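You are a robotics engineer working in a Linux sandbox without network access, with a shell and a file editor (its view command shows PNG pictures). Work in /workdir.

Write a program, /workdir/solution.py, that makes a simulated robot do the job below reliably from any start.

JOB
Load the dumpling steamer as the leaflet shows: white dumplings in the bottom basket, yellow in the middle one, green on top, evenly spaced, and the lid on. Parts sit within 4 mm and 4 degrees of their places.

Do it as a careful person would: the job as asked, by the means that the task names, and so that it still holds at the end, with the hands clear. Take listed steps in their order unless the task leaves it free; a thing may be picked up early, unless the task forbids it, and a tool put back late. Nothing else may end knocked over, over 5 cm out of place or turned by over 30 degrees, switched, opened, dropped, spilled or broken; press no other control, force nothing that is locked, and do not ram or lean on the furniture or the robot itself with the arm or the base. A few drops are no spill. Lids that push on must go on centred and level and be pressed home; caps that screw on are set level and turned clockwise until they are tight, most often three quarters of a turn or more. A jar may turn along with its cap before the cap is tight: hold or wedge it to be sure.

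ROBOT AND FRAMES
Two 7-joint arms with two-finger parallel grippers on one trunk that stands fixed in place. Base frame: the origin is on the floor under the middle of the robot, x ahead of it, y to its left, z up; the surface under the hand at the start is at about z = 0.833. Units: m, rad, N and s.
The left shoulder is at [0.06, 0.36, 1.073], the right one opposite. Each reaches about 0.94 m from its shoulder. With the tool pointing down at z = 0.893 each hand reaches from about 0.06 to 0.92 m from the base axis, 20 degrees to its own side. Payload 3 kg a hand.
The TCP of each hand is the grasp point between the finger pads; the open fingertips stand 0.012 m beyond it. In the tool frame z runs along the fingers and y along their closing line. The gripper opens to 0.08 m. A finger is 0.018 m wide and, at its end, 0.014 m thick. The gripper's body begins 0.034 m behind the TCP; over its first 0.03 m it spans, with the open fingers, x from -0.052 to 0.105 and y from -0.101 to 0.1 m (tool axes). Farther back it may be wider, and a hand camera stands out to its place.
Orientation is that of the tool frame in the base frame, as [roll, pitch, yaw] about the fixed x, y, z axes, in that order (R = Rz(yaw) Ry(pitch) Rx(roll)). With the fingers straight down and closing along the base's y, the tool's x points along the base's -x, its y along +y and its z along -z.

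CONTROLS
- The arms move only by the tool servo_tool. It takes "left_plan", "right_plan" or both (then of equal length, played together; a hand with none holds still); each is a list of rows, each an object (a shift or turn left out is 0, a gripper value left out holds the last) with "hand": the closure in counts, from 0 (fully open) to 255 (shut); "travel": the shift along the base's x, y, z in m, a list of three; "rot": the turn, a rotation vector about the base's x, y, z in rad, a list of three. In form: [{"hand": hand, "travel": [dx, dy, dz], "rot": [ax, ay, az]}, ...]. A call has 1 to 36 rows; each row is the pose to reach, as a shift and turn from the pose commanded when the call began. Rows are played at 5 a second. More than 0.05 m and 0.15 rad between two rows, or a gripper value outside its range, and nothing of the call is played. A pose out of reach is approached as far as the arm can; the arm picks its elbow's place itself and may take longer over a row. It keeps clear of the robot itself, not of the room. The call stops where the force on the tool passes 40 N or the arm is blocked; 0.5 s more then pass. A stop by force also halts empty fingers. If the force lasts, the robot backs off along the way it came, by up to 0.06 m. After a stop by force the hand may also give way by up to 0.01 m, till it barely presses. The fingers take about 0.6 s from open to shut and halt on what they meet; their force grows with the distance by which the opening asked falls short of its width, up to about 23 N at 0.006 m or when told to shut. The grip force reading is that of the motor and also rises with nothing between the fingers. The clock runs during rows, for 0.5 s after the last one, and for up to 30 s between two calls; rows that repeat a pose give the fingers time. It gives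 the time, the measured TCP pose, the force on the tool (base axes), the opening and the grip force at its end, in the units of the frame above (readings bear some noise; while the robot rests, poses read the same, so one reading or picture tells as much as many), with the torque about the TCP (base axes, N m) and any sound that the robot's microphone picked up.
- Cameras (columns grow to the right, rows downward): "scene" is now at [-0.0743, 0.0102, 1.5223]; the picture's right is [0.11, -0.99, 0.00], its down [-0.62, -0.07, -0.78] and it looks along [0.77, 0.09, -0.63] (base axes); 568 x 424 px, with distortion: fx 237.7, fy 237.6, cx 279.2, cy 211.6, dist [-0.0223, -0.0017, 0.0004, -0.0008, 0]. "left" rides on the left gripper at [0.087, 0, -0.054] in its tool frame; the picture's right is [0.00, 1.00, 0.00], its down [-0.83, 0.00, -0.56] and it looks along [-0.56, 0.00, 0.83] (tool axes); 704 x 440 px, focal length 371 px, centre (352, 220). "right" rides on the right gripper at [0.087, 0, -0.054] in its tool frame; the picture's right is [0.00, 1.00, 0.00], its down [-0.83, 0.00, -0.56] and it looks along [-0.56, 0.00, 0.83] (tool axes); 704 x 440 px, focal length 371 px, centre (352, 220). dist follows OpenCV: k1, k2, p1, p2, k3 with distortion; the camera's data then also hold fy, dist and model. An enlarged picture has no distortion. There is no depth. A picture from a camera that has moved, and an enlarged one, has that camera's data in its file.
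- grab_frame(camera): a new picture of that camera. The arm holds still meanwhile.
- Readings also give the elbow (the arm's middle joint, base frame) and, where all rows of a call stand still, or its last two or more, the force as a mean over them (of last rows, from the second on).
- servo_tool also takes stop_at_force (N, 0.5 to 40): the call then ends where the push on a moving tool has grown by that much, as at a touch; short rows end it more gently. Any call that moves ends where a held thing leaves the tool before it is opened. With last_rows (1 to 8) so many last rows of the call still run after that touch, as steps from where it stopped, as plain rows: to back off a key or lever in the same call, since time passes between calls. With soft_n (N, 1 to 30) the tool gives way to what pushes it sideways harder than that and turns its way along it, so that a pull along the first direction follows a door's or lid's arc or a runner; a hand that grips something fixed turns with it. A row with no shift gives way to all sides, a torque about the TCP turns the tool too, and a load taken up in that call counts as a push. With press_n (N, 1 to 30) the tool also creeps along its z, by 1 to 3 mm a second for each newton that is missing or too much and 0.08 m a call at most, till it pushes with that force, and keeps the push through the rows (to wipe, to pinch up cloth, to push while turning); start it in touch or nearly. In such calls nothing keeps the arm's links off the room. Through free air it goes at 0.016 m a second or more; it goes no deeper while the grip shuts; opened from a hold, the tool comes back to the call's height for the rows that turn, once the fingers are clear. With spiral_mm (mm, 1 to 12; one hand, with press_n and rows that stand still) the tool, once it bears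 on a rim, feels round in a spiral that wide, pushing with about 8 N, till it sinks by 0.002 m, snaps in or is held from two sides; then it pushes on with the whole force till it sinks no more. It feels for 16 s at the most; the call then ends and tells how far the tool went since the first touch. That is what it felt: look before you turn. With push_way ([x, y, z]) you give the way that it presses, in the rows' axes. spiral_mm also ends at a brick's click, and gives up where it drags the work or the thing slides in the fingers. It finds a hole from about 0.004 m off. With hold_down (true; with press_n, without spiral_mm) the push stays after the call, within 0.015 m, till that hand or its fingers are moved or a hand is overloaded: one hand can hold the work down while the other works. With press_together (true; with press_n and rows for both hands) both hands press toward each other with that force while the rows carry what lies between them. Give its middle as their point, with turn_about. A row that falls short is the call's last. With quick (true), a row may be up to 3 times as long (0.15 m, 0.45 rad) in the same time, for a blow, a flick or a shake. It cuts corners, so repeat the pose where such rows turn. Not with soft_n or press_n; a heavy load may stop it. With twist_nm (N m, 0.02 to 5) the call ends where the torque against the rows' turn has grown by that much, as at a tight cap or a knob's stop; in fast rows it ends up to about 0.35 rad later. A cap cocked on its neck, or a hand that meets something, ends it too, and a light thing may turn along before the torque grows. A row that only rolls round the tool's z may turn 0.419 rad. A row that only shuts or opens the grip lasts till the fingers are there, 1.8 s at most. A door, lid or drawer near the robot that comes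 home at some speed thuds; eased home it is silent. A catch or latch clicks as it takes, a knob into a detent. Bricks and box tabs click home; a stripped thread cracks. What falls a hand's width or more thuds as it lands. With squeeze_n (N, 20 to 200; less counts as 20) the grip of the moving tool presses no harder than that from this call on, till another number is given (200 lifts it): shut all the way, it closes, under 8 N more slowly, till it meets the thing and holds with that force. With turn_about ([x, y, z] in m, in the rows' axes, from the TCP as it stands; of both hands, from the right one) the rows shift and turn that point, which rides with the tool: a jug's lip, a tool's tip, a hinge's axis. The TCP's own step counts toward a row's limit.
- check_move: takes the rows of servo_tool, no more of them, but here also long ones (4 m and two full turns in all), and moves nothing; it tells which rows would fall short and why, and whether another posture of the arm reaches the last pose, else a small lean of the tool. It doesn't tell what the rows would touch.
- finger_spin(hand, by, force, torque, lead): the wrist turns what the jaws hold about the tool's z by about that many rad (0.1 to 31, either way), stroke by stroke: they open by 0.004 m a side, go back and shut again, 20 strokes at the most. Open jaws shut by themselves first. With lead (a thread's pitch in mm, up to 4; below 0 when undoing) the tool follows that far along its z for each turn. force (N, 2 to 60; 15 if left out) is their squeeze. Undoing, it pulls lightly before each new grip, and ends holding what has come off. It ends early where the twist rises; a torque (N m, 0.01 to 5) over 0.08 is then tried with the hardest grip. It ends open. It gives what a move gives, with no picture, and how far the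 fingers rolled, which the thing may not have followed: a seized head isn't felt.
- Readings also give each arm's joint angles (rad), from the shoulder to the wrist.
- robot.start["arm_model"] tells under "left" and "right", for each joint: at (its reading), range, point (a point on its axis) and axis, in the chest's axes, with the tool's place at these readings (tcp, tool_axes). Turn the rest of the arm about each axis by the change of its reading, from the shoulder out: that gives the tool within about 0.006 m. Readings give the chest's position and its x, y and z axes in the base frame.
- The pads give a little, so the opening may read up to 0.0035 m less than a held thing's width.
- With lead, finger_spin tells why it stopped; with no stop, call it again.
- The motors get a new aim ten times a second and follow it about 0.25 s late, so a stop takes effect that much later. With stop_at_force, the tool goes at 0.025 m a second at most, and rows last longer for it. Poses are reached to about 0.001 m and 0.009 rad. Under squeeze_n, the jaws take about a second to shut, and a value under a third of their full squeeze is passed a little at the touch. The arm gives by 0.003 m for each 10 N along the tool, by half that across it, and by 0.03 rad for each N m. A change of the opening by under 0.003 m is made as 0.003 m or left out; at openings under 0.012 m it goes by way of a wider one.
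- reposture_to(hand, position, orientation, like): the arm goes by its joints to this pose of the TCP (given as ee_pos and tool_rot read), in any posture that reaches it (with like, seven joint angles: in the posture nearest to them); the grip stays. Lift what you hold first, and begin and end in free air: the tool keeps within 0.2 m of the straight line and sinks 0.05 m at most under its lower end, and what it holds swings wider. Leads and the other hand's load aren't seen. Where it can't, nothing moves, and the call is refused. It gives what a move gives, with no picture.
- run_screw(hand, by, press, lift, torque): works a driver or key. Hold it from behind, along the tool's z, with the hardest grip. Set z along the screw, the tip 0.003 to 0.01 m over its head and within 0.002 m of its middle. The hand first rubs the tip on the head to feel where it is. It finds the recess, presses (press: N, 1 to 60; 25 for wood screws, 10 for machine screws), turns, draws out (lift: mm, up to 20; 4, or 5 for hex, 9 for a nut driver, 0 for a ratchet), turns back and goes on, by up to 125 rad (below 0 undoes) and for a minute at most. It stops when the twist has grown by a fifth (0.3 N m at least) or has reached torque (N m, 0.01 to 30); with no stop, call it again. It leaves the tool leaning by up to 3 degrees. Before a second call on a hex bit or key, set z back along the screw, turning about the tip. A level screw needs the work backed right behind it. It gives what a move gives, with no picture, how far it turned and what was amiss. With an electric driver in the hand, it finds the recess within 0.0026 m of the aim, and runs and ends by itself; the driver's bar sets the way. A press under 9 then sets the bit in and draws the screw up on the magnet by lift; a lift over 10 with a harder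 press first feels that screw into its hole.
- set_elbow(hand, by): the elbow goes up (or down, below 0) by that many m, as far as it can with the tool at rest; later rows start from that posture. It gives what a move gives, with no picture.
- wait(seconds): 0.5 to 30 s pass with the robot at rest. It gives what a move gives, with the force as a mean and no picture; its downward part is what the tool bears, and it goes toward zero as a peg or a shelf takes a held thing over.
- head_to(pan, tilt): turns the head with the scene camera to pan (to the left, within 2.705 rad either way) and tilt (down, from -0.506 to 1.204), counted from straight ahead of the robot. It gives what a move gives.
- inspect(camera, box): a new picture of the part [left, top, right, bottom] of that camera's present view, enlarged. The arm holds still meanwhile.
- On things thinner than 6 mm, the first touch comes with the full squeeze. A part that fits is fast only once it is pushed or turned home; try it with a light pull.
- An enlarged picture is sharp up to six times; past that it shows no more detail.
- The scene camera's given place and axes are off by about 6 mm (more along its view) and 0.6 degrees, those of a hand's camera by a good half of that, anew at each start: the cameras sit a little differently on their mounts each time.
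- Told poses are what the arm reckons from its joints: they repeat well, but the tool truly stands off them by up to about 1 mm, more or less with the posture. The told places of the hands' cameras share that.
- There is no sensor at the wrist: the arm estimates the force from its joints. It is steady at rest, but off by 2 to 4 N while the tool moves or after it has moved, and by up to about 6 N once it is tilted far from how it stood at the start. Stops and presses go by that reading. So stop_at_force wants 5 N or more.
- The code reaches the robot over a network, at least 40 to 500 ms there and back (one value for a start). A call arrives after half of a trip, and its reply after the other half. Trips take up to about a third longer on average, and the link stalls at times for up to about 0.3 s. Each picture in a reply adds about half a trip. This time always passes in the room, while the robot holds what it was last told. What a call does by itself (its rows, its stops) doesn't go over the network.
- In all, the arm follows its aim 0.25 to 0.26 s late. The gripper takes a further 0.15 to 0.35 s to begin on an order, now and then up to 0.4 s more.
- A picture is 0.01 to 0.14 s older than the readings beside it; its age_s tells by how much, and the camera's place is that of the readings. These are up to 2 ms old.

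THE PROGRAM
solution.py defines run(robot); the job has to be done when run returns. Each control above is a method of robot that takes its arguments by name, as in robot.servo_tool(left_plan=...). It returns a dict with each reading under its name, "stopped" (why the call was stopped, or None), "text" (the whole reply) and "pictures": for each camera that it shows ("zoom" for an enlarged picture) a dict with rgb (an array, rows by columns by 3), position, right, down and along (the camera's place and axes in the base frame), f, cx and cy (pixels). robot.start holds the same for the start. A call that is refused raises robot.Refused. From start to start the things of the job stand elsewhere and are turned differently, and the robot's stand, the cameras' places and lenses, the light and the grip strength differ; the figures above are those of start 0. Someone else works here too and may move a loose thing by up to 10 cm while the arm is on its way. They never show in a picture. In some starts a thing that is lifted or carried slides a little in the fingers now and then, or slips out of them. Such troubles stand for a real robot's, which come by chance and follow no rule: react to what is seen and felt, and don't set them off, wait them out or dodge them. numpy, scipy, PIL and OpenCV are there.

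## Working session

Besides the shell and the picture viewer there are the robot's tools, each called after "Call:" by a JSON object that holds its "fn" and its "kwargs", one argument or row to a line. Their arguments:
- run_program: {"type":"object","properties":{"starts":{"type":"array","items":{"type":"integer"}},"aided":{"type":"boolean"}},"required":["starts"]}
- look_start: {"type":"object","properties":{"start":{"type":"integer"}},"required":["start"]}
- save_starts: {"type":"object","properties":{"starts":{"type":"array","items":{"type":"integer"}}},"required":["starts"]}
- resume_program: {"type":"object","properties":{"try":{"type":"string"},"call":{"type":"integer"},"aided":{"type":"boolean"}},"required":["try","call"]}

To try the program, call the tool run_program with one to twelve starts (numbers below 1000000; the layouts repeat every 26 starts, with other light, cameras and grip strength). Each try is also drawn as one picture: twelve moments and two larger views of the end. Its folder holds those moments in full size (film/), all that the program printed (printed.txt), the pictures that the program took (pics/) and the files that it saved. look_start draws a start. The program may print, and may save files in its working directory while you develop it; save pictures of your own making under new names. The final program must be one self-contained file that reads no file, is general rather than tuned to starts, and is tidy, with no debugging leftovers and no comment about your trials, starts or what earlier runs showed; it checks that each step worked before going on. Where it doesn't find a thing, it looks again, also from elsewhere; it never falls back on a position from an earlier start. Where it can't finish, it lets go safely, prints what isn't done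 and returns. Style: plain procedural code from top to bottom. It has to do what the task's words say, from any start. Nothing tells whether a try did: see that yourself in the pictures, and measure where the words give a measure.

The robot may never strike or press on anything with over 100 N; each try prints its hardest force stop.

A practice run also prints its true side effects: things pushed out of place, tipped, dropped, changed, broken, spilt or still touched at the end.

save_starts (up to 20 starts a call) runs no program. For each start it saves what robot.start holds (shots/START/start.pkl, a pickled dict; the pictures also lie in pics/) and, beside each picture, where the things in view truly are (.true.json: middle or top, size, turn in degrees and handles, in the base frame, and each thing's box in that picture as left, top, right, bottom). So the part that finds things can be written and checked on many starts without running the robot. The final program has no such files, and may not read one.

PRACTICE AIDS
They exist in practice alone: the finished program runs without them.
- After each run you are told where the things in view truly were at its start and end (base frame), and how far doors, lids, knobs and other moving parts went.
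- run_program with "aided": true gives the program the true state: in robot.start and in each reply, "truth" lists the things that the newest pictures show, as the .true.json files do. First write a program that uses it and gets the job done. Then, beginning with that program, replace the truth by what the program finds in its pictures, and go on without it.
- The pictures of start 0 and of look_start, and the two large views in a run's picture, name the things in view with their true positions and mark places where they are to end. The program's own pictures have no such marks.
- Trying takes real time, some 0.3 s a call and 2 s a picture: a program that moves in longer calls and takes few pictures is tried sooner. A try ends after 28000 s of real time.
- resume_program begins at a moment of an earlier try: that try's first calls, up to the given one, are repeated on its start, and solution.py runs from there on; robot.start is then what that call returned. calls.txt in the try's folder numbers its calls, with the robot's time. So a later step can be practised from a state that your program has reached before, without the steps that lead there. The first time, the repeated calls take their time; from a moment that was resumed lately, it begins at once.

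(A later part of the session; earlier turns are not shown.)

```bash
cd /workdir && sed -n 440,860p dev/src_v7.py
```

```text
    for guess in peaks(grid, score * in_picture(view, project(view, grid), 12), least, int(0.03 / step)):
        colour = dumpling_colour(view, guess)
        if colour != 'bamboo':
            waist, support = fit_outline([view], guess - 0.003 * UP, UP, [0.01, 0.01, height_slack])
            if support > {'white': 0.55, 'grey': 0.72}.get(colour, 0.45):
                kind = colour.replace('grey', 'white')
                dumplings.append({'kind': kind, 'centre': waist, 'axis': UP, 'support': support})
    return dumplings


# ---------------------------------------------------------------- reach and clearance

def pose(job, hand):
    readings = job['readings']
    return np.array(readings[hand + '_ee_pos']), Rotation.from_euler('xyz', readings[hand + '_tool_rot']).as_matrix()


def wrist(hand, position, rotation):
    """The place of the wrist joint, from the shoulder."""
    fingers = rotation[..., 2]
    behind = position - HAND_LENGTH * fingers - SHOULDER[hand]
    across = behind - (behind * fingers).sum(-1, keepdims=True) * fingers
    return behind - WRIST_OFFSET * across / length(across)[..., None]


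def bearing(hand, position):
    """The direction of a position, seen from the shoulder."""
    return np.angle((position - SHOULDER[hand]) @ [1, 1j, 0])


def wrist_turn(hand, position, rotation):
    """How far the last joint is from the middle of its range."""
    yaw = np.arctan2(-rotation[..., 0, 1], rotation[..., 1, 1])
    return wrap(yaw - bearing(hand, position) + SIDE[hand] * np.pi / 4)


def reach_to_spare(hand, position, rotation):
    spare = ARM_LENGTH - length(wrist(hand, position, rotation))
    return np.where(abs(wrist_turn(hand, position, rotation)) < 2.55, spare, -1.0)


def pull_in(hand, position, rotation):
    """The position, drawn level towards the shoulder as far as it is out of reach."""
    for _ in range(4):
        excess = (length(wrist(hand, position, rotation)) - ARM_LENGTH).clip(0)
        position = position - excess[..., None] * spokes(bearing(hand, position))
    return position


def hand_points(opening):
    """Points of the hand in the tool frame, each with a radius round it."""
    points = [(x, side * (opening / 2 + np.interp(z, [-0.022, -0.004], [0.026, 0.0145])), z, 0)
              for side in (-1, 1) for z in (0.012, 0.004, -0.004, -0.01, -0.016, -0.022, -0.028, -0.034)
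              for x in np.array([-1, 0, 1]) * np.interp(z, [-0.022, 0.004, 0.012], [0.0105, 0.009, 0.008])]
    points += [(x, side * (opening / 2 + y), 0.012, 0)
               for side in (-1, 1) for x in (-0.008, 0.008) for y in (0, 0.005, 0.01)]
    points += [(x, y, -0.034, 0) for x in (-0.022, 0.022) for y in np.linspace(-0.104, 0.104, 31)]
    points += [(x, y, z, 0) for x in (-0.033, 0.033) for y in np.linspace(-0.104, 0.104, 11) for z in (-0.05, -0.1)]
    points += [(x, y, -0.044, 0) for x in np.linspace(-0.052, -0.028, 5) for y in (-0.017, 0.017)]
    points += [(x, y, np.interp(x, [0.071, 0.096, 0.109], [-0.0635, -0.049, -0.07]), 0)
               for x in np.r_[np.linspace(0.04, 0.096, 10), 0.103, 0.109] for y in (-0.0125, 0.0125)]
    points += [(0, 0, z, 0.055) for z in (-0.14, -0.18, -0.22)]
    return np.array(points)


def obstacles(job, skip):
    """What stands on the table, as upright tubes: x, y, inner radius, outer radius, top."""
    tubes = []
    for thing in job['things'] + job['inside'] + job['stack'][-1:]:
        x, y, z = thing['centre']
        if thing is skip:
            continue
        if thing['kind'] in COLOURS:
            tubes.append((x, y, -1, 0.019, z + 0.019))
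        elif thing['kind'] == 'lid':
            tubes += [(x, y, -1, 0.073, z), (x, y, -1, 0.012, z + 0.018)]
        else:
            tubes += [(x, y, 0.066, 0.073, z), (x, y, -1, 0.07, z - FLOOR - 0.002)]
    for pot in job['stack'][:1]:
        tubes += [(*(pot['centre'] + side * 0.075 * spokes(job['handles']))[:2], -1, 0.025, TABLE + 0.055)
                  for side in (-1, 1)]
    return tubes


def inside_board(job, points):
    """How far points lie within the board's outline; below zero outside it."""
    if job['board'] is None:
        return np.full(points.shape[:-1], -1.0)
    local = (points - job['board']['centre']) @ turn(job['board']['angle'] * UP)
    return BOARD_HALF - abs(local[..., :2]).max(-1)


def surface(job, points):
    """The height of the table or the board at these places."""
    return TABLE + BOARD_THICKNESS * (inside_board(job, points) > 0)


def clearance(job, hand, positions, rotations, opening, target=None):
    """The least distance from hand, forearm and load to anything but the target, for each of many poses.

    With a target, the hand also keeps out of the unknown space behind it and behind the pot.
    """
    local = np.vstack([hand_points(opening)] + ([job['load']['ball']] if job['load'] else []))
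    joint = SHOULDER[hand] + wrist(hand, positions, rotations)
    forearm = joint[:, None] - np.array([0, 0.08, 0.16, 0.24])[:, None] * spokes(bearing(hand, joint))[:, None]
    points = np.concatenate([positions[:, None] + local[:, :3] @ rotations.transpose(0, 2, 1), forearm], 1)
    points, radii = points.astype(np.float32), np.r_[local[:, 3], [0.07] * 4].astype(np.float32)
    bottoms = points[..., 2] - radii
    lowest = bottoms.min(0)
    low = lowest < TABLE + 0.05
    above_board = np.maximum(bottoms[:, low] - TABLE - BOARD_THICKNESS + 0.003,
                             -inside_board(job, points[:, low]) - 0.002)
    least = np.minimum(bottoms.min(1) - TABLE + 0.003, above_board.min(1, initial=1))
    for x, y, inner, outer, top in obstacles(job, target):
        low = lowest < top + 0.03
        if low.any() and apart(positions, np.array([x, y, 0])).min() < (0.22 if top < TABLE + 0.08 else 0.6):
            radius = np.hypot(points[:, low, 0] - x, points[:, low, 1] - y)
            beside = np.maximum(radius - outer, inner - radius) - radii[low]
            least = np.minimum(least, np.maximum(beside, bottoms[:, low] - top).min(1))
    if target is not None:
        back = max([target['centre'][0] + 0.085] + [pot['centre'][0] + 0.17 for pot in job['stack'][:1]])
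        least = np.minimum(least, back - (points[..., 0] + radii).max(1))
    return least


def merit(job, hand, positions, rotations, opening, target, room):
    """How good poses are: their clearance up to room, and some reach to spare; -inf where they can't be used."""
    spare = reach_to_spare(hand, positions, rotations)
    usable = spare > 0
    free = np.full(spare.shape, -1.0)
    for rise in (0.0, 0.02, 0.045):
        if usable.any():
            raised = pull_in(hand, positions[usable] + rise * UP, rotations[usable])
            gap = clearance(job, hand, raised, rotations[usable], opening, target)
            free[usable] = gap if rise == 0 else np.minimum(gap, free[usable])
            usable &= (free > 0.0008) & (spare < 0.02)
    twist = abs(wrist_turn(hand, positions, rotations) - SIDE[hand] * np.pi / 4)
    score = free.clip(0, room) - room + 0.15 * (spare.clip(0, 0.02) - 0.02) - 0.0001 * twist
    return np.where(free > 0.0008, score, -np.inf)


# ---------------------------------------------------------------- moving

def leg(hand, start, end, step):
    """Poses from start to end, all within reach, with the last joint turning the way that its range allows."""
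    (p0, r0), (p1, r1) = start, end
    swing = wrist_turn(hand, p1, r1) + bearing(hand, p1) - wrist_turn(hand, p0, r0) - bearing(hand, p0)
    rest = Rotation.from_matrix(turn(-swing * UP) @ r1 @ r0.T).as_rotvec()
    for count in range(int(max(length(p1 - p0) / step, np.hypot(swing, length(rest)) / 0.11)) + 1, 500):
        shares = np.arange(1, count + 1)[:, None] / count
        rotations = turn(shares * swing * UP) @ turn(shares * rest) @ r0
        positions = pull_in(hand, p0 + shares * (p1 - p0), rotations)
        if length(np.diff(positions, axis=0, prepend=[p0])).max() < 0.048:
            break
    return positions, rotations


def holding(job, hand):
    """Whether the load is still there: a basket or lid keeps the fingers apart, a dumpling is seen between them."""
    load, (here, facing) = job['load'], pose(job, hand)
    if load['kind'] not in COLOURS:
        return job['readings'][hand + '_opening'] > 0.0025
    view, centre = look(job, hand), here + facing @ load['centre']
    if colour_of(view, centre + 0.012 * circle(24) @ view['axes'].T) == load['kind']:
        return True
    return any(fit_outline([view], centre - sag * UP, facing @ load['axis'], 0.003)[1] > 0.37 for sag in (0.0, 0.006))


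def move(job, hand, position, rotation, step=0.03, **options):
    """One straight move, taken up again where a false alarm about the load cut it short. True if it got there."""
    for _ in range(8):
        here, facing = pose(job, hand)
        positions, rotations = leg(hand, (here, facing), (position, rotation), step)
        rows = [{'travel': (p - here).tolist(), 'rot': Rotation.from_matrix(r @ facing.T).as_rotvec().tolist()}
                for p, r in zip(positions[:26], rotations)]
        try:
            job['readings'] = job['robot'].servo_tool(**{hand + '_plan': rows}, **options)
        except job['robot'].Refused:
            return False
        stopped = job['readings']['stopped'] or ''
        if 'held thing' in stopped:
            if job['load'] and not holding(job, hand):
                return False
        elif stopped or len(rows) == len(positions):
            break
    here, facing = pose(job, hand)
    return length(here - positions[-1]) < 0.005 and length(Rotation.from_matrix(facing @ rotation.T).as_rotvec()) < 0.05


def route(job, hand, position, rotation):
    """Up, across at the lowest height that clears everything, and down."""
    start = pose(job, hand)
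    for height in np.arange(max(start[0][2], position[2]), max(start[0][2], position[2], 1.24) + 0.01, 0.015):
        rise, across = [(pull_in(hand, np.r_[p[:2], height], r), r) for p, r in (start, (position, rotation))]
        if clearance(job, hand, *leg(hand, rise, across, 0.015), job['readings'][hand + '_opening']).min() > 0.018:
            break
    step = 0.02 if job['load'] else 0.04
    corners = [corner for corner, end in ((rise, start[0]), (across, position)) if height > end[2] + 0.003]
    return all(move(job, hand, *stop, step) for stop in corners + [(position, rotation)])


def twisted(job, hand):
    """Whether the first and third joints have wound up against each other, which would run them into their limits."""
    joints = job['readings'][hand + '_joint angles']
    return abs(joints[0]) > 1.2 or abs(joints[2]) > 0.9


def park(job, hand):
    """Takes a hand out of the way and untwists its arm; True if it is out of the way."""
    position = np.array([0.44, SIDE[hand] * 0.6, 1.17])
    arrived = route(job, hand, position, tool(0.0))
    clear = pose(job, hand)[0][2] > max(tube[4] for tube in obstacles(job, None) + [[TABLE] * 5]) + 0.08
    if clear and (twisted(job, hand) or not arrived):
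        try:
            job['readings'] = job['robot'].reposture_to(hand=hand, position=position.tolist(),
                                                        orientation=[np.pi, 0.0, np.pi], like=PARK_JOINTS)
        except job['robot'].Refused:
            pass
    if length(pose(job, hand)[0] - position) < 0.05:
        job['busy'].discard(hand)
    return hand not in job['busy']


def travel(job, hand, position, rotation):
    """Takes a hand to a pose, once the other hand has made way; True if it got there."""
    if not all(park(job, other) for other in job['busy'] - {hand}):
        return False
    if twisted(job, hand) and not job['load']:
        park(job, hand)
    job['busy'].add(hand)
    return route(job, hand, position, rotation)


def lower(job, hand, position, rotation):
    """Goes level to above a pose and feels its way down to it; gives the height that it stopped short by."""
    if move(job, hand, np.r_[position[:2], min(pose(job, hand)[0][2], position[2] + 0.05)], rotation, 0.01):
        for _ in range(3):
            before = pose(job, hand)[0][2]
            move(job, hand, position, rotation, 0.005, stop_at_force=6)
            height = pose(job, hand)[0][2]
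            if height - position[2] < 0.004 or before - height < 0.0015:
                break
    return pose(job, hand)[0][2] - position[2]


def lift(job, hand, height):
    here, facing = pose(job, hand)
    return move(job, hand, here + height * UP, facing, 0.01)


def set_opening(job, hand, width):
    job['readings'] = job['robot'].servo_tool(**{hand + '_plan': [{'hand': 255 * (1 - width / 0.08)}]})
    return job['readings'][hand + '_opening']


def let_go(job, hand, width):
    set_opening(job, hand, width)
    job['load'] = None
    lift(job, hand, 0.05)


def put_back(job, hand, origin, width):
    """Sets the load down where it was taken from; if it seems lost, the fingers open just above that place."""
    if travel(job, hand, origin[0] + 0.05 * UP, origin[1]) and holding(job, hand):
        lower(job, hand, origin[0] - 0.001 * UP, origin[1])
    let_go(job, hand, width)


# ---------------------------------------------------------------- looking

def look(job, hand):
    """A view from a hand camera. Its told place is off by a fixed shift, which shows against the tool's pose."""
    picture, camera = job['robot'].grab_frame(camera=hand)['pictures'][hand], job['cameras'][hand]
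    here, facing = pose(job, hand)
    camera['shifts'].append(picture['position'] - here - facing @ CAMERA)
    return make_view({**picture, 'position': picture['position'] - np.median(camera['shifts'], 0)}, camera['mount'])


def calibrate(job, hand):
    """Finds how a camera sits on its mount by looking at the fingers."""
    for _ in range(3):
        mount = find_mount(look(job, hand), *pose(job, hand), job['readings'][hand + '_opening'])
        if mount is not None:
            job['cameras'][hand]['mount'] = mount
            return True
        here, facing = pose(job, hand)
        move(job, hand, here + 0.02 * UP, turn(0.4 * UP) @ facing)
    return False


def level_camera(job, hand):
    """Finds how a camera is tipped: a thing seen from above at two turns of the hand has to be found at one place."""
    for thing in sorted(job['things'], key=lambda thing: apart(thing['centre'], SHOULDER[hand]))[:3]:
        point, seen, levers = thing['centre'], [], []
        for aside in (-1.5, 1.5):
            rotation = tool(bearing(hand, point) + SIDE[hand] * (aside - np.pi / 4), -CAMERA_TILT)
            travel(job, hand, point + 0.33 * UP - rotation @ CAMERA, rotation)
            view, (here, facing) = look(job, hand), pose(job, hand)
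            found = nearest(find_dumplings(view, point, 0.02) if thing['kind'] in COLOURS
                            else find_rings(view, thing['kind'], point, 0.02), point, 0.012)
            if found is not None:
                seen.append(on_plane(view, project(view, found['centre']), point))
                levers.append(np.cross(view['axes'].T[:2], point - here)[:, :2].T)
        if len(seen) == 2 and apart(*seen) < 0.012:
            tip = np.r_[np.linalg.lstsq(levers[1] - levers[0], (seen[0] - seen[1])[:2], rcond=0.1)[0], 0]
            job['cameras'][hand]['mount'] += np.r_[np.cross(tip, view['axes'].T @ facing @ CAMERA), tip]
            return


def look_at(job, hand, centre, distance, slant=0.15, attempt=0):
    """A near view of a point, by this hand or else the other; each further attempt is from another side."""
    yaws, tilts = np.meshgrid(YAWS[::2], np.linspace(-0.7, 0.3, 11))
    rotations = tool(yaws.ravel(), tilts.ravel())
    sights = rotations @ [-np.sin(0.43), 0, np.cos(0.43)]
    positions = centre - distance * sights - rotations @ CAMERA
    for hand in sorted(SIDE, key=lambda side: side != hand):
        aside = wrist_turn(hand, positions, rotations) - SIDE[hand] * (0.8, -0.8, 2.2, -2.2)[attempt % 4]
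        score = merit(job, hand, positions, rotations, 0.08, {'centre': centre}, 0.025)
        score -= 0.02 * abs(np.arccos(-sights[:, 2]) - slant) + (0.008 if attempt else 0.002) * abs(aside)
        best = score.argmax()
        if np.isfinite(score[best]) and travel(job, hand, positions[best], rotations[best]):
            break
    return look(job, hand)


def behind_stack(job, view, point):
    """Whether the stack lies in the line of sight to a point."""
    for top in job['stack'][-1:]:
        rise = min(1, (top['centre'][2] - point[2]) / (view['eye'][2] - point[2]))
        return apart(point + np.linspace(0, rise, 30)[:, None] * (view['eye'] - point), top['centre']).min() < 0.08
    return False


def overlaps(thing, other):
    radii = [0.012 if one['kind'] in COLOURS else 0.06 for one in (thing, other)]
    return apart(thing['centre'], other['centre']) < sum(radii)


def notice(job, view, kinds):
    """Brings the list of loose things up to date with what a view shows of those kinds."""
    middle = on_plane(view, view['middle'], TABLE * UP) * [1, 1, 0]
    half = min(0.38, view['eye'][2] - TABLE)
    found = find_dumplings(view, middle + (TABLE + WAIST + 0.005) * UP, half) if 'white' in kinds else []
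    for dumpling in found:
        height = max(dumpling['centre'][2], surface(job, dumpling['centre']) + WAIST)
        dumpling['centre'] = on_plane(view, project(view, dumpling['centre']), height * UP)
    found += [ring for kind in HEIGHT if kind in kinds
              for ring in find_rings(view, kind, middle + (TABLE + HEIGHT[kind]) * UP, half)
              if ring['support'] > 0.45 and kind_of_ring(view, ring['centre']) == kind]
    found = [thing for thing in found if not behind_stack(job, view, thing['centre'])
             and any(apart(thing['centre'], shoulder) < FARTHEST for shoulder in SHOULDER.values())
             and not any(overlaps(thing, other) and other['support'] > thing['support'] for other in found)
             and all(apart(thing['centre'], spot) > 0.012 for spot in job['mistakes'])]
    for thing in job['things']:
        pixel = project(view, thing['centre'])
        margin = view['f'] * (0.03 if thing['kind'] in COLOURS else 0.085) / length(thing['centre'] - view['eye'])
        plain = (in_picture(view, pixel, margin) and pixel[1] + margin < 330 and thing['kind'] in kinds
                 and abs(thing['centre'] - middle)[:2].max() < half and not behind_stack(job, view, thing['centre']))
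        if not plain and not any(overlaps(thing, new) for new in found):
            found.append(thing)
    job['things'] = found


def loose(job, kind):
    return [thing for thing in job['things'] if thing['kind'] == kind]


def nearest(things, point, within):
    things = [thing for thing in things if apart(thing['centre'], point) < within]
    return min(things, key=lambda thing: apart(thing['centre'], point), default=None)


def survey(job, kind, wanted):
    """Looks over the table, from one place after another, till it knows of as many things of a kind as wanted."""
    middle = job['stack'][0]['centre'][1] if job['stack'] else 0.0
    hands = ('left', 'right') if kind in ('pot', 'basket') else ('right', 'left')
    for x, aside, yaw in ((0.6, 0.2, 0.0), (0.5, 0.03, 0.0), (0.66, 0.36, 0.5), (0.6, 0.33, -0.5)):
        for hand in hands:
            travel(job, hand, np.array([x, middle + SIDE[hand] * aside, 1.17]), tool(-SIDE[hand] * yaw))
            view = look(job, hand)
            notice(job, view, COLOURS + ('basket', 'lid') + ('pot',) * (not job['stack']))
            dumplings = [thing['centre'] for thing in job['things'] if thing['kind'] in COLOURS]
            if hand == 'right' and dumplings:
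                job['board'] = find_board(view, np.median(dumplings, 0)) or job['board']
            if len(loose(job, kind)) >= wanted:
                return True
    job['mistakes'] = []
    return bool(loose(job, kind))


def measure_dumpling(job, hand, view, dumpling, floor, height_slack):
    """Adds the axis to a dumpling that is seen from near. Till its crown shows, it is looked at from aside."""
    views = [view]
    for attempt in range(3):
        centre, axis = dumpling['centre'], UP
        for _ in range(2):
            middle = centre + 0.0025 * axis
            axis, crown = find_crown(views[0], middle)
            axis = UP if axis[2] > np.cos(0.16) else axis
            centre, support = fit_outline(views, middle - 0.0025 * axis, axis, [0.01, 0.01, height_slack])
        if crown > (0.3 if axis[2] > 0.9 else 0.42):
            break
        if attempt < 2:
            views.insert(0, look_at(job, hand, dumpling['centre'], 0.17, 0.6, attempt))
    else:
        support, centre, axis = find_lie(views[::-1], dumpling['centre'], floor)
    dumpling.update(centre=centre, axis=axis, support=support, view=view)


def look_closely(job, hand, thing, failures):
    """Looks at a loose thing from near, after a failure from elsewhere; gives it as it is now, or None if gone."""
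    dumpling = thing['kind'] in COLOURS
    for attempt in (failures, failures + 1):
        view = look_at(job, hand, thing['centre'], 0.16 if dumpling else 0.22, 0.15 + 0.25 * (attempt % 2), attempt)
        notice(job, view, COLOURS + (() if dumpling else (thing['kind'],)))
        found = nearest(loose(job, thing['kind']), thing['centre'], 0.03)
        if found is None and dumpling and dumpling_colour(view, thing['centre']) == thing['kind']:
            found = dict(thing)
            job['things'].append(found)
        if found is not None and found is not thing and length(found['centre'] - view['eye']) < 0.3:
            if dumpling:
```

```bash
cd /workdir && sed -n 860,1290p dev/src_v7.py
```

```text
            if dumpling:
                measure_dumpling(job, hand, view, found, surface(job, found['centre']), 0.006)
            if found['support'] > (0.5 if dumpling else 0.6):
                return found
    job['things'] = [other for other in job['things'] if apart(other['centre'], thing['centre']) > 0.03]
    job['mistakes'].append(thing['centre'])
    return None


def look_at_stack(job, hand, kind=None, wanted=0):
    """Measures the stack's top anew, with what lies in it; looks again if that is fewer dumplings than wanted.

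    Given a kind, a part of that kind that is found to lie on the stack becomes its top.
    """
    seen = False
    for attempt in range(4):
        top = job['stack'][-1]
        seat = top['centre'] + (HEIGHT[kind] - FOOT) * UP if kind else top['centre']
        view = look_at(job, hand, seat, 0.2 + 0.06 * (attempt > 1 and not seen), 0.15, attempt)
        old = find_rings(view, top['kind'], top['centre'], 0.12, 0.05)[:1]
        new = find_rings(view, kind, seat, 0.12, 0.05)[:1] if kind else []
        ring = max(old + new, key=lambda ring: ring['support'], default=None)
        if ring is None or ring['support'] < 0.6:
            continue
        if old and ring is old[0]:
            shift = (ring['centre'] - top['centre']) * [1, 1, 0]
            for part in job['stack']:
                part['centre'] = part['centre'] + shift
        else:
            job['stack'].append(ring)
        seen, job['inside'] = True, []
        if ring['kind'] == 'basket':
            waist = ring['centre'] + (WAIST - FLOOR) * UP
            for dumpling in find_dumplings(view, waist, 0.055, 0.001, 0.35):
                if apart(dumpling['centre'], waist) < 0.055:
                    measure_dumpling(job, hand, view, dumpling, waist[2] - WAIST, 0.001)
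                    job['inside'] += [dumpling] * int(dumpling['support'] > 0.35)
        if len(job['inside']) >= wanted:
            break
    return seen


def find_pot(job):
    """Finds the pot, and the direction of its handles from two views that agree."""
    angles = []
    for attempt in range(5):
        if not loose(job, 'pot') and not survey(job, 'pot', 1):
            return False
        pot = max(loose(job, 'pot'), key=lambda thing: thing['support'])
        view = look_at(job, 'left' if pot['centre'][1] > -0.1 else 'right', pot['centre'], 0.22, 0.15, attempt)
        job['things'] = [thing for thing in job['things'] if thing['kind'] != 'pot']
        for pot in find_rings(view, 'pot', pot['centre'], 0.1)[:1]:
            angle = find_handles(view, pot)
            agreeing = [other for other in angles if abs(wrap(other - angle, np.pi)) < 0.03]
            if agreeing:
                pot['centre'][2] = TABLE + HEIGHT['pot']
                pot['grain'] = job['handles'] = angle + wrap(agreeing[0] - angle, np.pi) / 2
                job['stack'] = [pot]
                return True
            angles.append(angle)
            job['things'].append(pot)
    return False


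# ---------------------------------------------------------------- baskets and lid

def part_grips(part):
    """The grips on a part, in its own frame: a basket by its wall, the lid by its knob."""
    if part['kind'] == 'basket':
        yaws, tilts, sides = (a.ravel() for a in np.meshgrid(YAWS, np.radians([0, -7, 7, -14, 14]), [-1, 1]))
        rotations = tool(yaws, tilts)
        return 0.069 * sides[:, None] * rotations[..., 1] - 0.018 * UP - 0.004 * rotations[..., 2], rotations, tilts
    yaws, tilts = (a.ravel() for a in np.meshgrid(YAWS, np.radians([-50, -44, -37, -30, -20, 0, 20])))
    rotations = tool(yaws, tilts)
    return KNOB * UP - 0.0065 * rotations[..., 2], rotations, tilts / 3


def seat_of(job, kind):
    """Where the next part belongs: on the top rim, as near to the pot's axis as its play allows."""
    top, pot = job['stack'][-1]['centre'], job['stack'][0]['centre']
    return top + ((pot - top) * [1, 1, 0]).clip(-0.0007, 0.0007) + (HEIGHT[kind] - FOOT) * UP


def plan_part(job, parts):
    """The best part, hand, grip and turn; a part that can't be turned into line at once is turned part of the way."""
    best, plan = -np.inf, None
    for part in parts:
        kind, period = part['kind'], 2 * np.pi / GRAIN_FOLD[part['kind']]
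        offsets, rotations, tilts = part_grips(part)
        seat, lean = seat_of(job, kind), leaning(part['axis'])
        needed = wrap(job['handles'] - part['grain'] - 0.3, period) + 0.3
        for hand in SIDE:
            picks = merit(job, hand, part['centre'] + offsets @ lean.T, lean @ rotations, OPEN[kind], part, 0.015)
            usable = np.flatnonzero(np.isfinite(picks))
            for angle in (needed, needed - np.sign(needed) * period, needed / 2, 0.0) if len(usable) else ():
                spin = turn(angle * UP)
                puts = merit(job, hand, seat + offsets[usable] @ spin.T, spin @ rotations[usable], OPEN[kind],
                             {'centre': seat}, 0.015)
                score = picks[usable] + puts - 0.01 * abs(tilts[usable]) - 0.002 * abs(angle - needed)
                score -= 0.1 * abs(wrap(angle - needed, period)) + 0.05 * apart(part['centre'], seat * [0.8, 1, 1])
                if score.max() > best:
                    best, i = score.max(), usable[score.argmax()]
                    plan = {'hand': hand, 'part': part, 'offset': offsets[i], 'rotation': rotations[i], 'spin': spin}
    return plan


def sight_ring(job, hand, ring, offset, rotation):
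    """Goes to just above a grip on a ring; gives how far off the ring is seen from there, or None if it is gone."""
    if not travel(job, hand, ring['centre'] + offset + 0.07 * UP, rotation):
        return None
    lean = 0.05 if ring['axis'][2] < 0.9995 else 1e-4
    found = fit_ring(look(job, hand), ring['kind'], ring['centre'], [0.02, 0.02, 0.005, lean, lean])
    there = found['support'] > 0.42 and apart(found['centre'], ring['centre']) < 0.007
    return (found['centre'] - ring['centre']) * [1, 1, 0] if there else None


def held_part(job, hand, kind, grip):
    """The held part's centre and axis in the tool frame: those of grip, unless it is seen to have slid or swung."""
    view, (here, facing) = look(job, hand), pose(job, hand)
    fits = [fit_ring(view, kind, here + facing @ grip[0] - sag * UP, [0.002, 0.002, 0.004, 0.03, 0.03], True)
            for sag in np.linspace(0, SLIDE, 7)]
    ring = max(fits, key=lambda fit: plainness(view, fit))
    centre, axis = facing.T @ (ring['centre'] - here), facing.T @ ring['axis']
    sag = (grip[0] - centre) @ grip[1]
    if plainness(view, ring) < 0.2:
        return grip
    return (centre, axis) if length(axis - grip[1]) > 0.05 else (grip[0] - sag * (sag > 0.002) * grip[1], grip[1])


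def carry_part(job, plan):
    """Takes a basket or the lid and seats it on the stack; one that won't seat goes back where it was.

    Seat and part are both sighted from the same place above the grip, so that the camera's errors cancel.
    The fingers open once the foot is in the rim below and before it bears, as a push would shake the stack.
    """
    hand, part, kind = plan['hand'], plan['part'], plan['part']['kind']
    lean, seat, put = leaning(part['axis']), seat_of(job, kind), plan['spin'] @ plan['rotation']
    on_stack = apart(part['centre'], seat) < 0.05
    set_opening(job, hand, OPEN[kind])
    seat_shift = None if on_stack else sight_ring(job, hand, job['stack'][-1], plan['spin'] @ plan['offset'], put)
    shift = sight_ring(job, hand, part, lean @ plan['offset'], lean @ plan['rotation'])
    if shift is None or (seat_shift is None and not on_stack):
        return
    seat, centre = seat + (shift if on_stack else seat_shift), part['centre'] + shift
    if (lower(job, hand, centre + lean @ plan['offset'], lean @ plan['rotation']) > 0.004
            or not 0.0025 < set_opening(job, hand, 0.0) < 0.028):
        let_go(job, hand, OPEN[kind])
        return
    origin = pose(job, hand)
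    grip = (origin[1].T @ (centre - origin[0]), plan['rotation'].T @ UP)
    grip[0][1] = -plan['offset'] @ plan['rotation'][:, 1]
    job['things'] = [thing for thing in job['things'] if thing is not part]
    job['load'] = {'kind': kind, 'ball': np.r_[grip[0] + (0.075 - HEIGHT[kind] - SLIDE) * grip[1], 0.075]}
    above = seat - put @ grip[0] + (0.02 + SLIDE) * UP
    if lift(job, hand, 0.02) and holding(job, hand) and travel(job, hand, above, put):
        for nudge in np.vstack([np.zeros((2, 3)), 0.0025 * circle(4)]):
            grip = held_part(job, hand, kind, grip)
            put = leaning(put @ grip[1]).T @ put
            if lower(job, hand, seat + nudge - put @ grip[0] + HOVER * UP, put) < 0.0025 and holding(job, hand):
                let_go(job, hand, OPEN[kind])
                return
            if not (lift(job, hand, 0.018) and holding(job, hand)):
                break
    put_back(job, hand, origin, OPEN[kind])


def seated(job, corrections):
    """Whether the top part sits level and right down on the one below, centred and in line with it and with the pot."""
    pot, below, top = job['stack'][0], job['stack'][-2], job['stack'][-1]
    seat, period = seat_of({'stack': job['stack'][:-1]}, top['kind']), 2 * np.pi / GRAIN_FOLD[top['kind']]
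    play, twist = 0.0018 + 0.0005 * corrections, 0.03 + 0.01 * corrections
    return (abs(top['centre'][2] - seat[2]) < 0.003 and top['axis'][2] > np.cos(0.035)
            and apart(top['centre'], seat) < play and apart(top['centre'], pot['centre']) < play + 0.0007
            and abs(wrap(top['grain'] - pot['grain'], period)) < twist
            and abs(wrap(top['grain'] - below['grain'], period)) < twist + 0.015)


def stack_part(job, kind):
    """Puts a basket or the lid on the stack, with its slats or weave in line with the handles."""
    count, corrections = len(job['stack']) + 1, 0
    for failures in range(8):
        if len(job['stack']) < count:
            plan = survey(job, kind, 1 + (failures > 2)) and plan_part(job, loose(job, kind))
            part = plan and look_closely(job, plan['hand'], plan['part'], failures)
            plan = part and plan_part(job, [part])
            if not plan or not look_at_stack(job, plan['hand'], kind) or len(job['stack']) == count:
                continue
        else:
            corrections += 1
            job['inside'] = []
            plan = plan_part(job, [job['stack'].pop()])
        if not plan:
            return False
        carry_part(job, plan)
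        if not look_at_stack(job, plan['hand'], kind):
            return False
        if len(job['stack']) == count and seated(job, corrections):
            job['stack'][-1]['centre'][2] = job['stack'][-2]['centre'][2] + HEIGHT[kind] - FOOT
            return True
    return False


# ---------------------------------------------------------------- dumplings

def dumpling_grips(job, hand, dumpling, opening):
    """For each tilt to the dumpling's axis and each depth of grip: the merit and rotation of the best yaw."""
    yaws, tilts, depths = np.meshgrid(YAWS, TILTS, DEPTHS, indexing='ij')
    rotations = leaning(dumpling['axis']) @ tool(yaws, tilts)
    positions = dumpling['centre'] - depths[..., None] * rotations[..., 2]
    level = (abs(rotations[..., 2, 1]) < 0.1) & (rotations[..., 2, 2] < -0.55)
    score = np.full(yaws.shape, -np.inf)
    score[level] = merit(job, hand, positions[level], rotations[level], opening, dumpling, 0.004)
    score -= 0.01 * abs(rotations[..., 2, 1]) + 0.001 * abs(tilts) + 30 * (depths - DEPTHS[0]) ** 2
    best = score.argmax(0)
    return score.max(0), np.take_along_axis(rotations, best[None, :, :, None, None], 0)[0]


def best_carry(picks, puts):
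    """The best grip that does for taking up and for putting down: merit, both rotations, depth."""
    both = picks[0] + puts[0]
    best = np.unravel_index(both.argmax(), both.shape)
    return {'merit': both[best], 'pick': picks[1][best], 'put': puts[1][best], 'depth': DEPTHS[best[1]]}


def places(job):
    """The three places in the top basket, as dumplings' centres."""
    top, pot = job['stack'][-1]['centre'], job['stack'][0]['centre']
    middle = top + (pot - top) * [0.5, 0.5, 0] + (WAIST - FLOOR) * UP
    return middle + PLACE_RADIUS * spokes(job['handles'] + PLACE_ANGLES)


def resting_spots(job, dumpling):
    """Free flat spots among the things on the table that both hands come near to, on the board if possible."""
    pot = job['stack'][0]['centre']
    spots = level_grid(pot * [1, 1, 0], 0.3, 0.01).reshape(-1, 3)
    inside = inside_board(job, spots)
    spots[:, 2] = surface(job, spots) + WAIST
    room = np.min([apart(spots, np.array([x, y, 0])) - outer for x, y, _, outer, _ in obstacles(job, None)], 0)
    stretch = np.max([apart(spots, shoulder) for shoulder in SHOULDER.values()], 0)
    score = room.clip(0, 0.075) - (stretch - 0.72).clip(0) + 0.03 * (inside > 0)
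    score -= 0.1 * apart(spots, dumpling['centre'])
    score[(room < 0.04) | ((inside < 0.024) & (inside > -0.045)) | (spots[:, 0] < job['front'] + 0.02)] = -np.inf
    chosen = []
    while len(chosen) < 6 and np.isfinite(score.max()):
        chosen.append(spots[score.argmax()])
        score[apart(spots, chosen[-1]) < 0.035] = -np.inf
    return chosen


def plan_righting(job, dumpling):
    """A carry to a free spot that rolls a toppled dumpling towards upright, as far as the hand can tilt."""
    yaws, tilts = (a.ravel() for a in np.meshgrid(YAWS, RIGHTING_TILTS))
    rotations = tool(yaws, tilts)
    offsets = -DEPTHS[0] * rotations[..., 2]
    askew = abs(rotations[..., 1] @ dumpling['axis'])
    lean = np.arctan2(spokes(yaws) @ dumpling['axis'], dumpling['axis'][2])
    remaining = abs(wrap((lean + tilts)[:, None] - tilts))
    best, plan = -np.inf, None
    for hand in SIDE:
        picks = merit(job, hand, dumpling['centre'] + offsets, rotations, OPEN['dumpling'], dumpling, 0.004)
        picks = np.where(askew < 0.35, picks - 0.04 * askew, -np.inf)
        for spot in resting_spots(job, dumpling) if np.isfinite(picks.max()) else ():
            target = spot + (LYING_WAIST - WAIST + 0.001) * UP
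            puts = merit(job, hand, target + offsets, rotations, OPEN['dumpling'], {'centre': target}, 0.008)
            leeway = np.tile(np.isfinite(puts).reshape(-1, len(YAWS)).mean(0), len(RIGHTING_TILTS))
            score = picks[:, None] + puts + 0.007 * leeway - 0.02 * remaining.clip(0.4)
            if score.max() > best:
                best, (i, j) = score.max(), np.unravel_index(score.argmax(), score.shape)
                plan = {'hand': hand, 'dumpling': dumpling, 'pick': rotations[i], 'put': rotations[j],
                        'depth': DEPTHS[0], 'target': target, 'final': False}
    return plan


def plan_dumpling(job, dumplings, targets, looked_with=None):
    """The next carry: straight to a place if any hand can, else to a spot from which one can."""
    if dumplings[0]['axis'][2] < 0.65:
        return plan_righting(job, dumplings[0])
    picks = {(hand, i): dumpling_grips(job, hand, dumpling, OPEN['dumpling'])
             for hand in SIDE for i, dumpling in enumerate(dumplings)}
    others = {**job, 'inside': [d for d in job['inside'] if not any(d is moved for moved in dumplings[:1])]}
    puts = {(hand, j): dumpling_grips(others, hand, {'centre': target, 'axis': UP}, OPEN['release'])
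            for hand in SIDE for j, target in enumerate(targets)}
    carries = [[max(({**best_carry(picks[hand, i], puts[hand, j]), 'hand': hand, 'dumpling': dumpling, 'target': target}
                     for hand in SIDE), key=lambda carry: carry['merit'] + 0.002 * (carry['hand'] == looked_with))
                for j, target in enumerate(targets)] for i, dumpling in enumerate(dumplings)]
    merits = np.array([[max(carry['merit'], -1) for carry in row] for row in carries])
    i, j = max(zip(*linear_sum_assignment(-merits)), key=lambda pair: merits[pair])
    if merits[i, j] > -1:
        return {**carries[i][j], 'final': True}
    (hand, i), reachable = max(picks.items(), key=lambda item: item[1][0].max())
    for spot in resting_spots(job, dumplings[i]) if np.isfinite(reachable[0].max()) else ():
        rests = {h: dumpling_grips(job, h, {'centre': spot, 'axis': UP}, OPEN['dumpling']) for h in SIDE}
        carry = best_carry(reachable, rests[hand])
        onward = max(best_carry(rests[h], grips)['merit'] for (h, _), grips in puts.items())
        if np.isfinite(carry['merit'] + onward):
            return {**carry, 'hand': hand, 'dumpling': dumplings[i], 'target': spot, 'final': False}
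    return None


def grip_gently(job, hand):
    """Closes on a dumpling in two steps: to just short of it, then by the least step that the fingers make."""
    width = OPEN['touch']
    for _ in range(3):
        opening = set_opening(job, hand, width)
        if abs(opening - OPEN['touch']) < 0.001:
            set_opening(job, hand, opening - 0.0022)
            return True
        width += np.clip(OPEN['touch'] - opening, -0.0005, 0.0005)
        set_opening(job, hand, OPEN['release'])
    return False


def sight_basket(job, hand):
    """How far off the top basket is seen from where the hand is, or None if it is gone."""
    top = job['stack'][-1]['centre']
    rim = fit_ring(look(job, hand), 'basket', top, [0.004, 0.004, 0.001, 1e-4, 1e-4])
    return (rim['centre'] - top) * [1, 1, 0] if rim['support'] > 0.42 else None


def sight_dumpling(job, hand, dumpling):
    """How far off a dumpling on the table is seen from where the hand is, or None if it is gone."""
    view, slack = look(job, hand), [0.01, 0.01, 0.004]
    centre, support = fit_outline([view], dumpling['centre'], dumpling['axis'], slack)
    if support < 0.45 or apart(centre, dumpling['centre']) > 0.006:
        return None
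    return fit_outline([view, dumpling['view']], dumpling['centre'], dumpling['axis'], slack)[0] - dumpling['centre']


def carry_dumpling(job, plan):
    """Takes a dumpling and sets it down at the plan's target; True if it was let go there."""
    hand, dumpling, grip = plan['hand'], plan['dumpling'], plan['depth'] * UP
    in_basket = any(dumpling is other for other in job['inside'])
    width = OPEN['release'] if in_basket else OPEN['dumpling']
    position, target = dumpling['centre'] - plan['pick'] @ grip, plan['target'] - plan['put'] @ grip
    set_opening(job, hand, width)
    if not travel(job, hand, position + (0.075 if in_basket else 0.05) * UP, plan['pick']):
        return False
    shift = sight_basket(job, hand) if in_basket else sight_dumpling(job, hand, dumpling)
    if shift is None:
        return False
    if lower(job, hand, position + shift, plan['pick']) > 0.004 or not grip_gently(job, hand):
        let_go(job, hand, width)
        return False
    origin = pose(job, hand)
    job['things'] = [thing for thing in job['things'] if thing is not dumpling]
    job['inside'] = [thing for thing in job['inside'] if thing is not dumpling]
    axis = plan['pick'].T @ dumpling['axis']
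    job['load'] = {'kind': dumpling['kind'], 'centre': grip, 'axis': axis, 'ball': np.r_[grip + 0.011 * axis, 0.02]}
    above = target + (0.075 if plan['final'] else 0.04) * UP
    if lift(job, hand, 0.045) and holding(job, hand) and travel(job, hand, above, plan['put']) and holding(job, hand):
        shift = sight_basket(job, hand) if plan['final'] else np.zeros(3)
        if shift is not None and lower(job, hand, target + shift - 0.0005 * UP, plan['put']) < 0.005:
            let_go(job, hand, OPEN['release'])
            return True
    put_back(job, hand, origin, OPEN['release'])
    return False


def fill_basket(job, colour):
    """Brings three dumplings of a colour to their places in the top basket."""
    corrections, failures, outdated = 0, 0, True
    for _ in range(24):
        targets, strays = [], list(job['inside'])
        off_axis = apart(job['stack'][-1]['centre'], job['stack'][0]['centre'])
        play = min(0.0026 + 0.0003 * corrections, 0.004) - off_axis / 2
        for place in places(job):
            dumpling = nearest([d for d in strays if d['axis'] is UP], place, play)
            strays = [d for d in strays if d is not dumpling]
            targets += [place] * (dumpling is None)
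        if not targets or failures > 8:
            return not targets
        if strays:
            corrections += 1
            plan = plan_dumpling(job, strays[:1], [min(targets, key=lambda place: apart(place, strays[0]['centre']))])
        else:
            if outdated or len(loose(job, colour)) < len(targets):
                survey(job, colour, len(targets) + (failures > 2))
            plan = loose(job, colour) and plan_dumpling(job, loose(job, colour), targets)
            if plan:
                hand = plan['hand']
                dumpling = look_closely(job, hand, plan['dumpling'], failures)
                plan = dumpling and plan_dumpling(job, [dumpling], [plan['target']] if plan['final'] else targets, hand)
        carried = bool(plan) and carry_dumpling(job, plan)
        placed = carried and plan['final']
        failures, outdated = 0 if carried else failures + 1, not placed
        if not look_at_stack(job, plan['hand'] if plan else 'left', None, len(job['inside']) + placed):
            return False
    return False


# ---------------------------------------------------------------- the job

def get_ready(job):
    """Calibrates the cameras and finds the pot and the loose things; True if the work can begin."""
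    if not (calibrate(job, 'left') and calibrate(job, 'right') and find_pot(job)):
        return False
    survey(job, 'basket', 3)
    survey(job, 'lid', 1)
    level_camera(job, 'right')
    level_camera(job, 'left')
    job['front'] = min(thing['centre'][0] - (0.019 if thing['kind'] in COLOURS else 0.072)
                       for thing in job['things'] + job['stack'])
    return True


def run(robot):
    job = {'robot': robot, 'readings': robot.start,
           'cameras': {hand: {'shifts': [], 'mount': np.zeros(6)} for hand in SIDE},
           'busy': set(SIDE),       # the hands that are not parked
           'load': None,            # what the working hand holds
           'things': [],            # the loose things on the table
           'mistakes': [],          # spots where a near look showed nothing
           'board': None,
           'front': None,           # nothing is set down nearer to the table's front edge than this x
           'stack': [],             # the pot and the parts on it
           'handles': None,         # the direction of the pot's handles
           'inside': []}            # the dumplings in the top basket
    to_do = [name for name, _ in STEPS]
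    if get_ready(job):
        for name, kind in STEPS:
            done = fill_basket(job, kind) if kind in COLOURS else stack_part(job, kind)
            if not done:
                break
            to_do.remove(name)
    for hand in list(job['busy']):
        if not park(job, hand):
            to_do.append(f'parking the {hand} hand')
    print('Not done: ' + ', '.join(to_do) if to_do else 'The steamer is loaded.')
```

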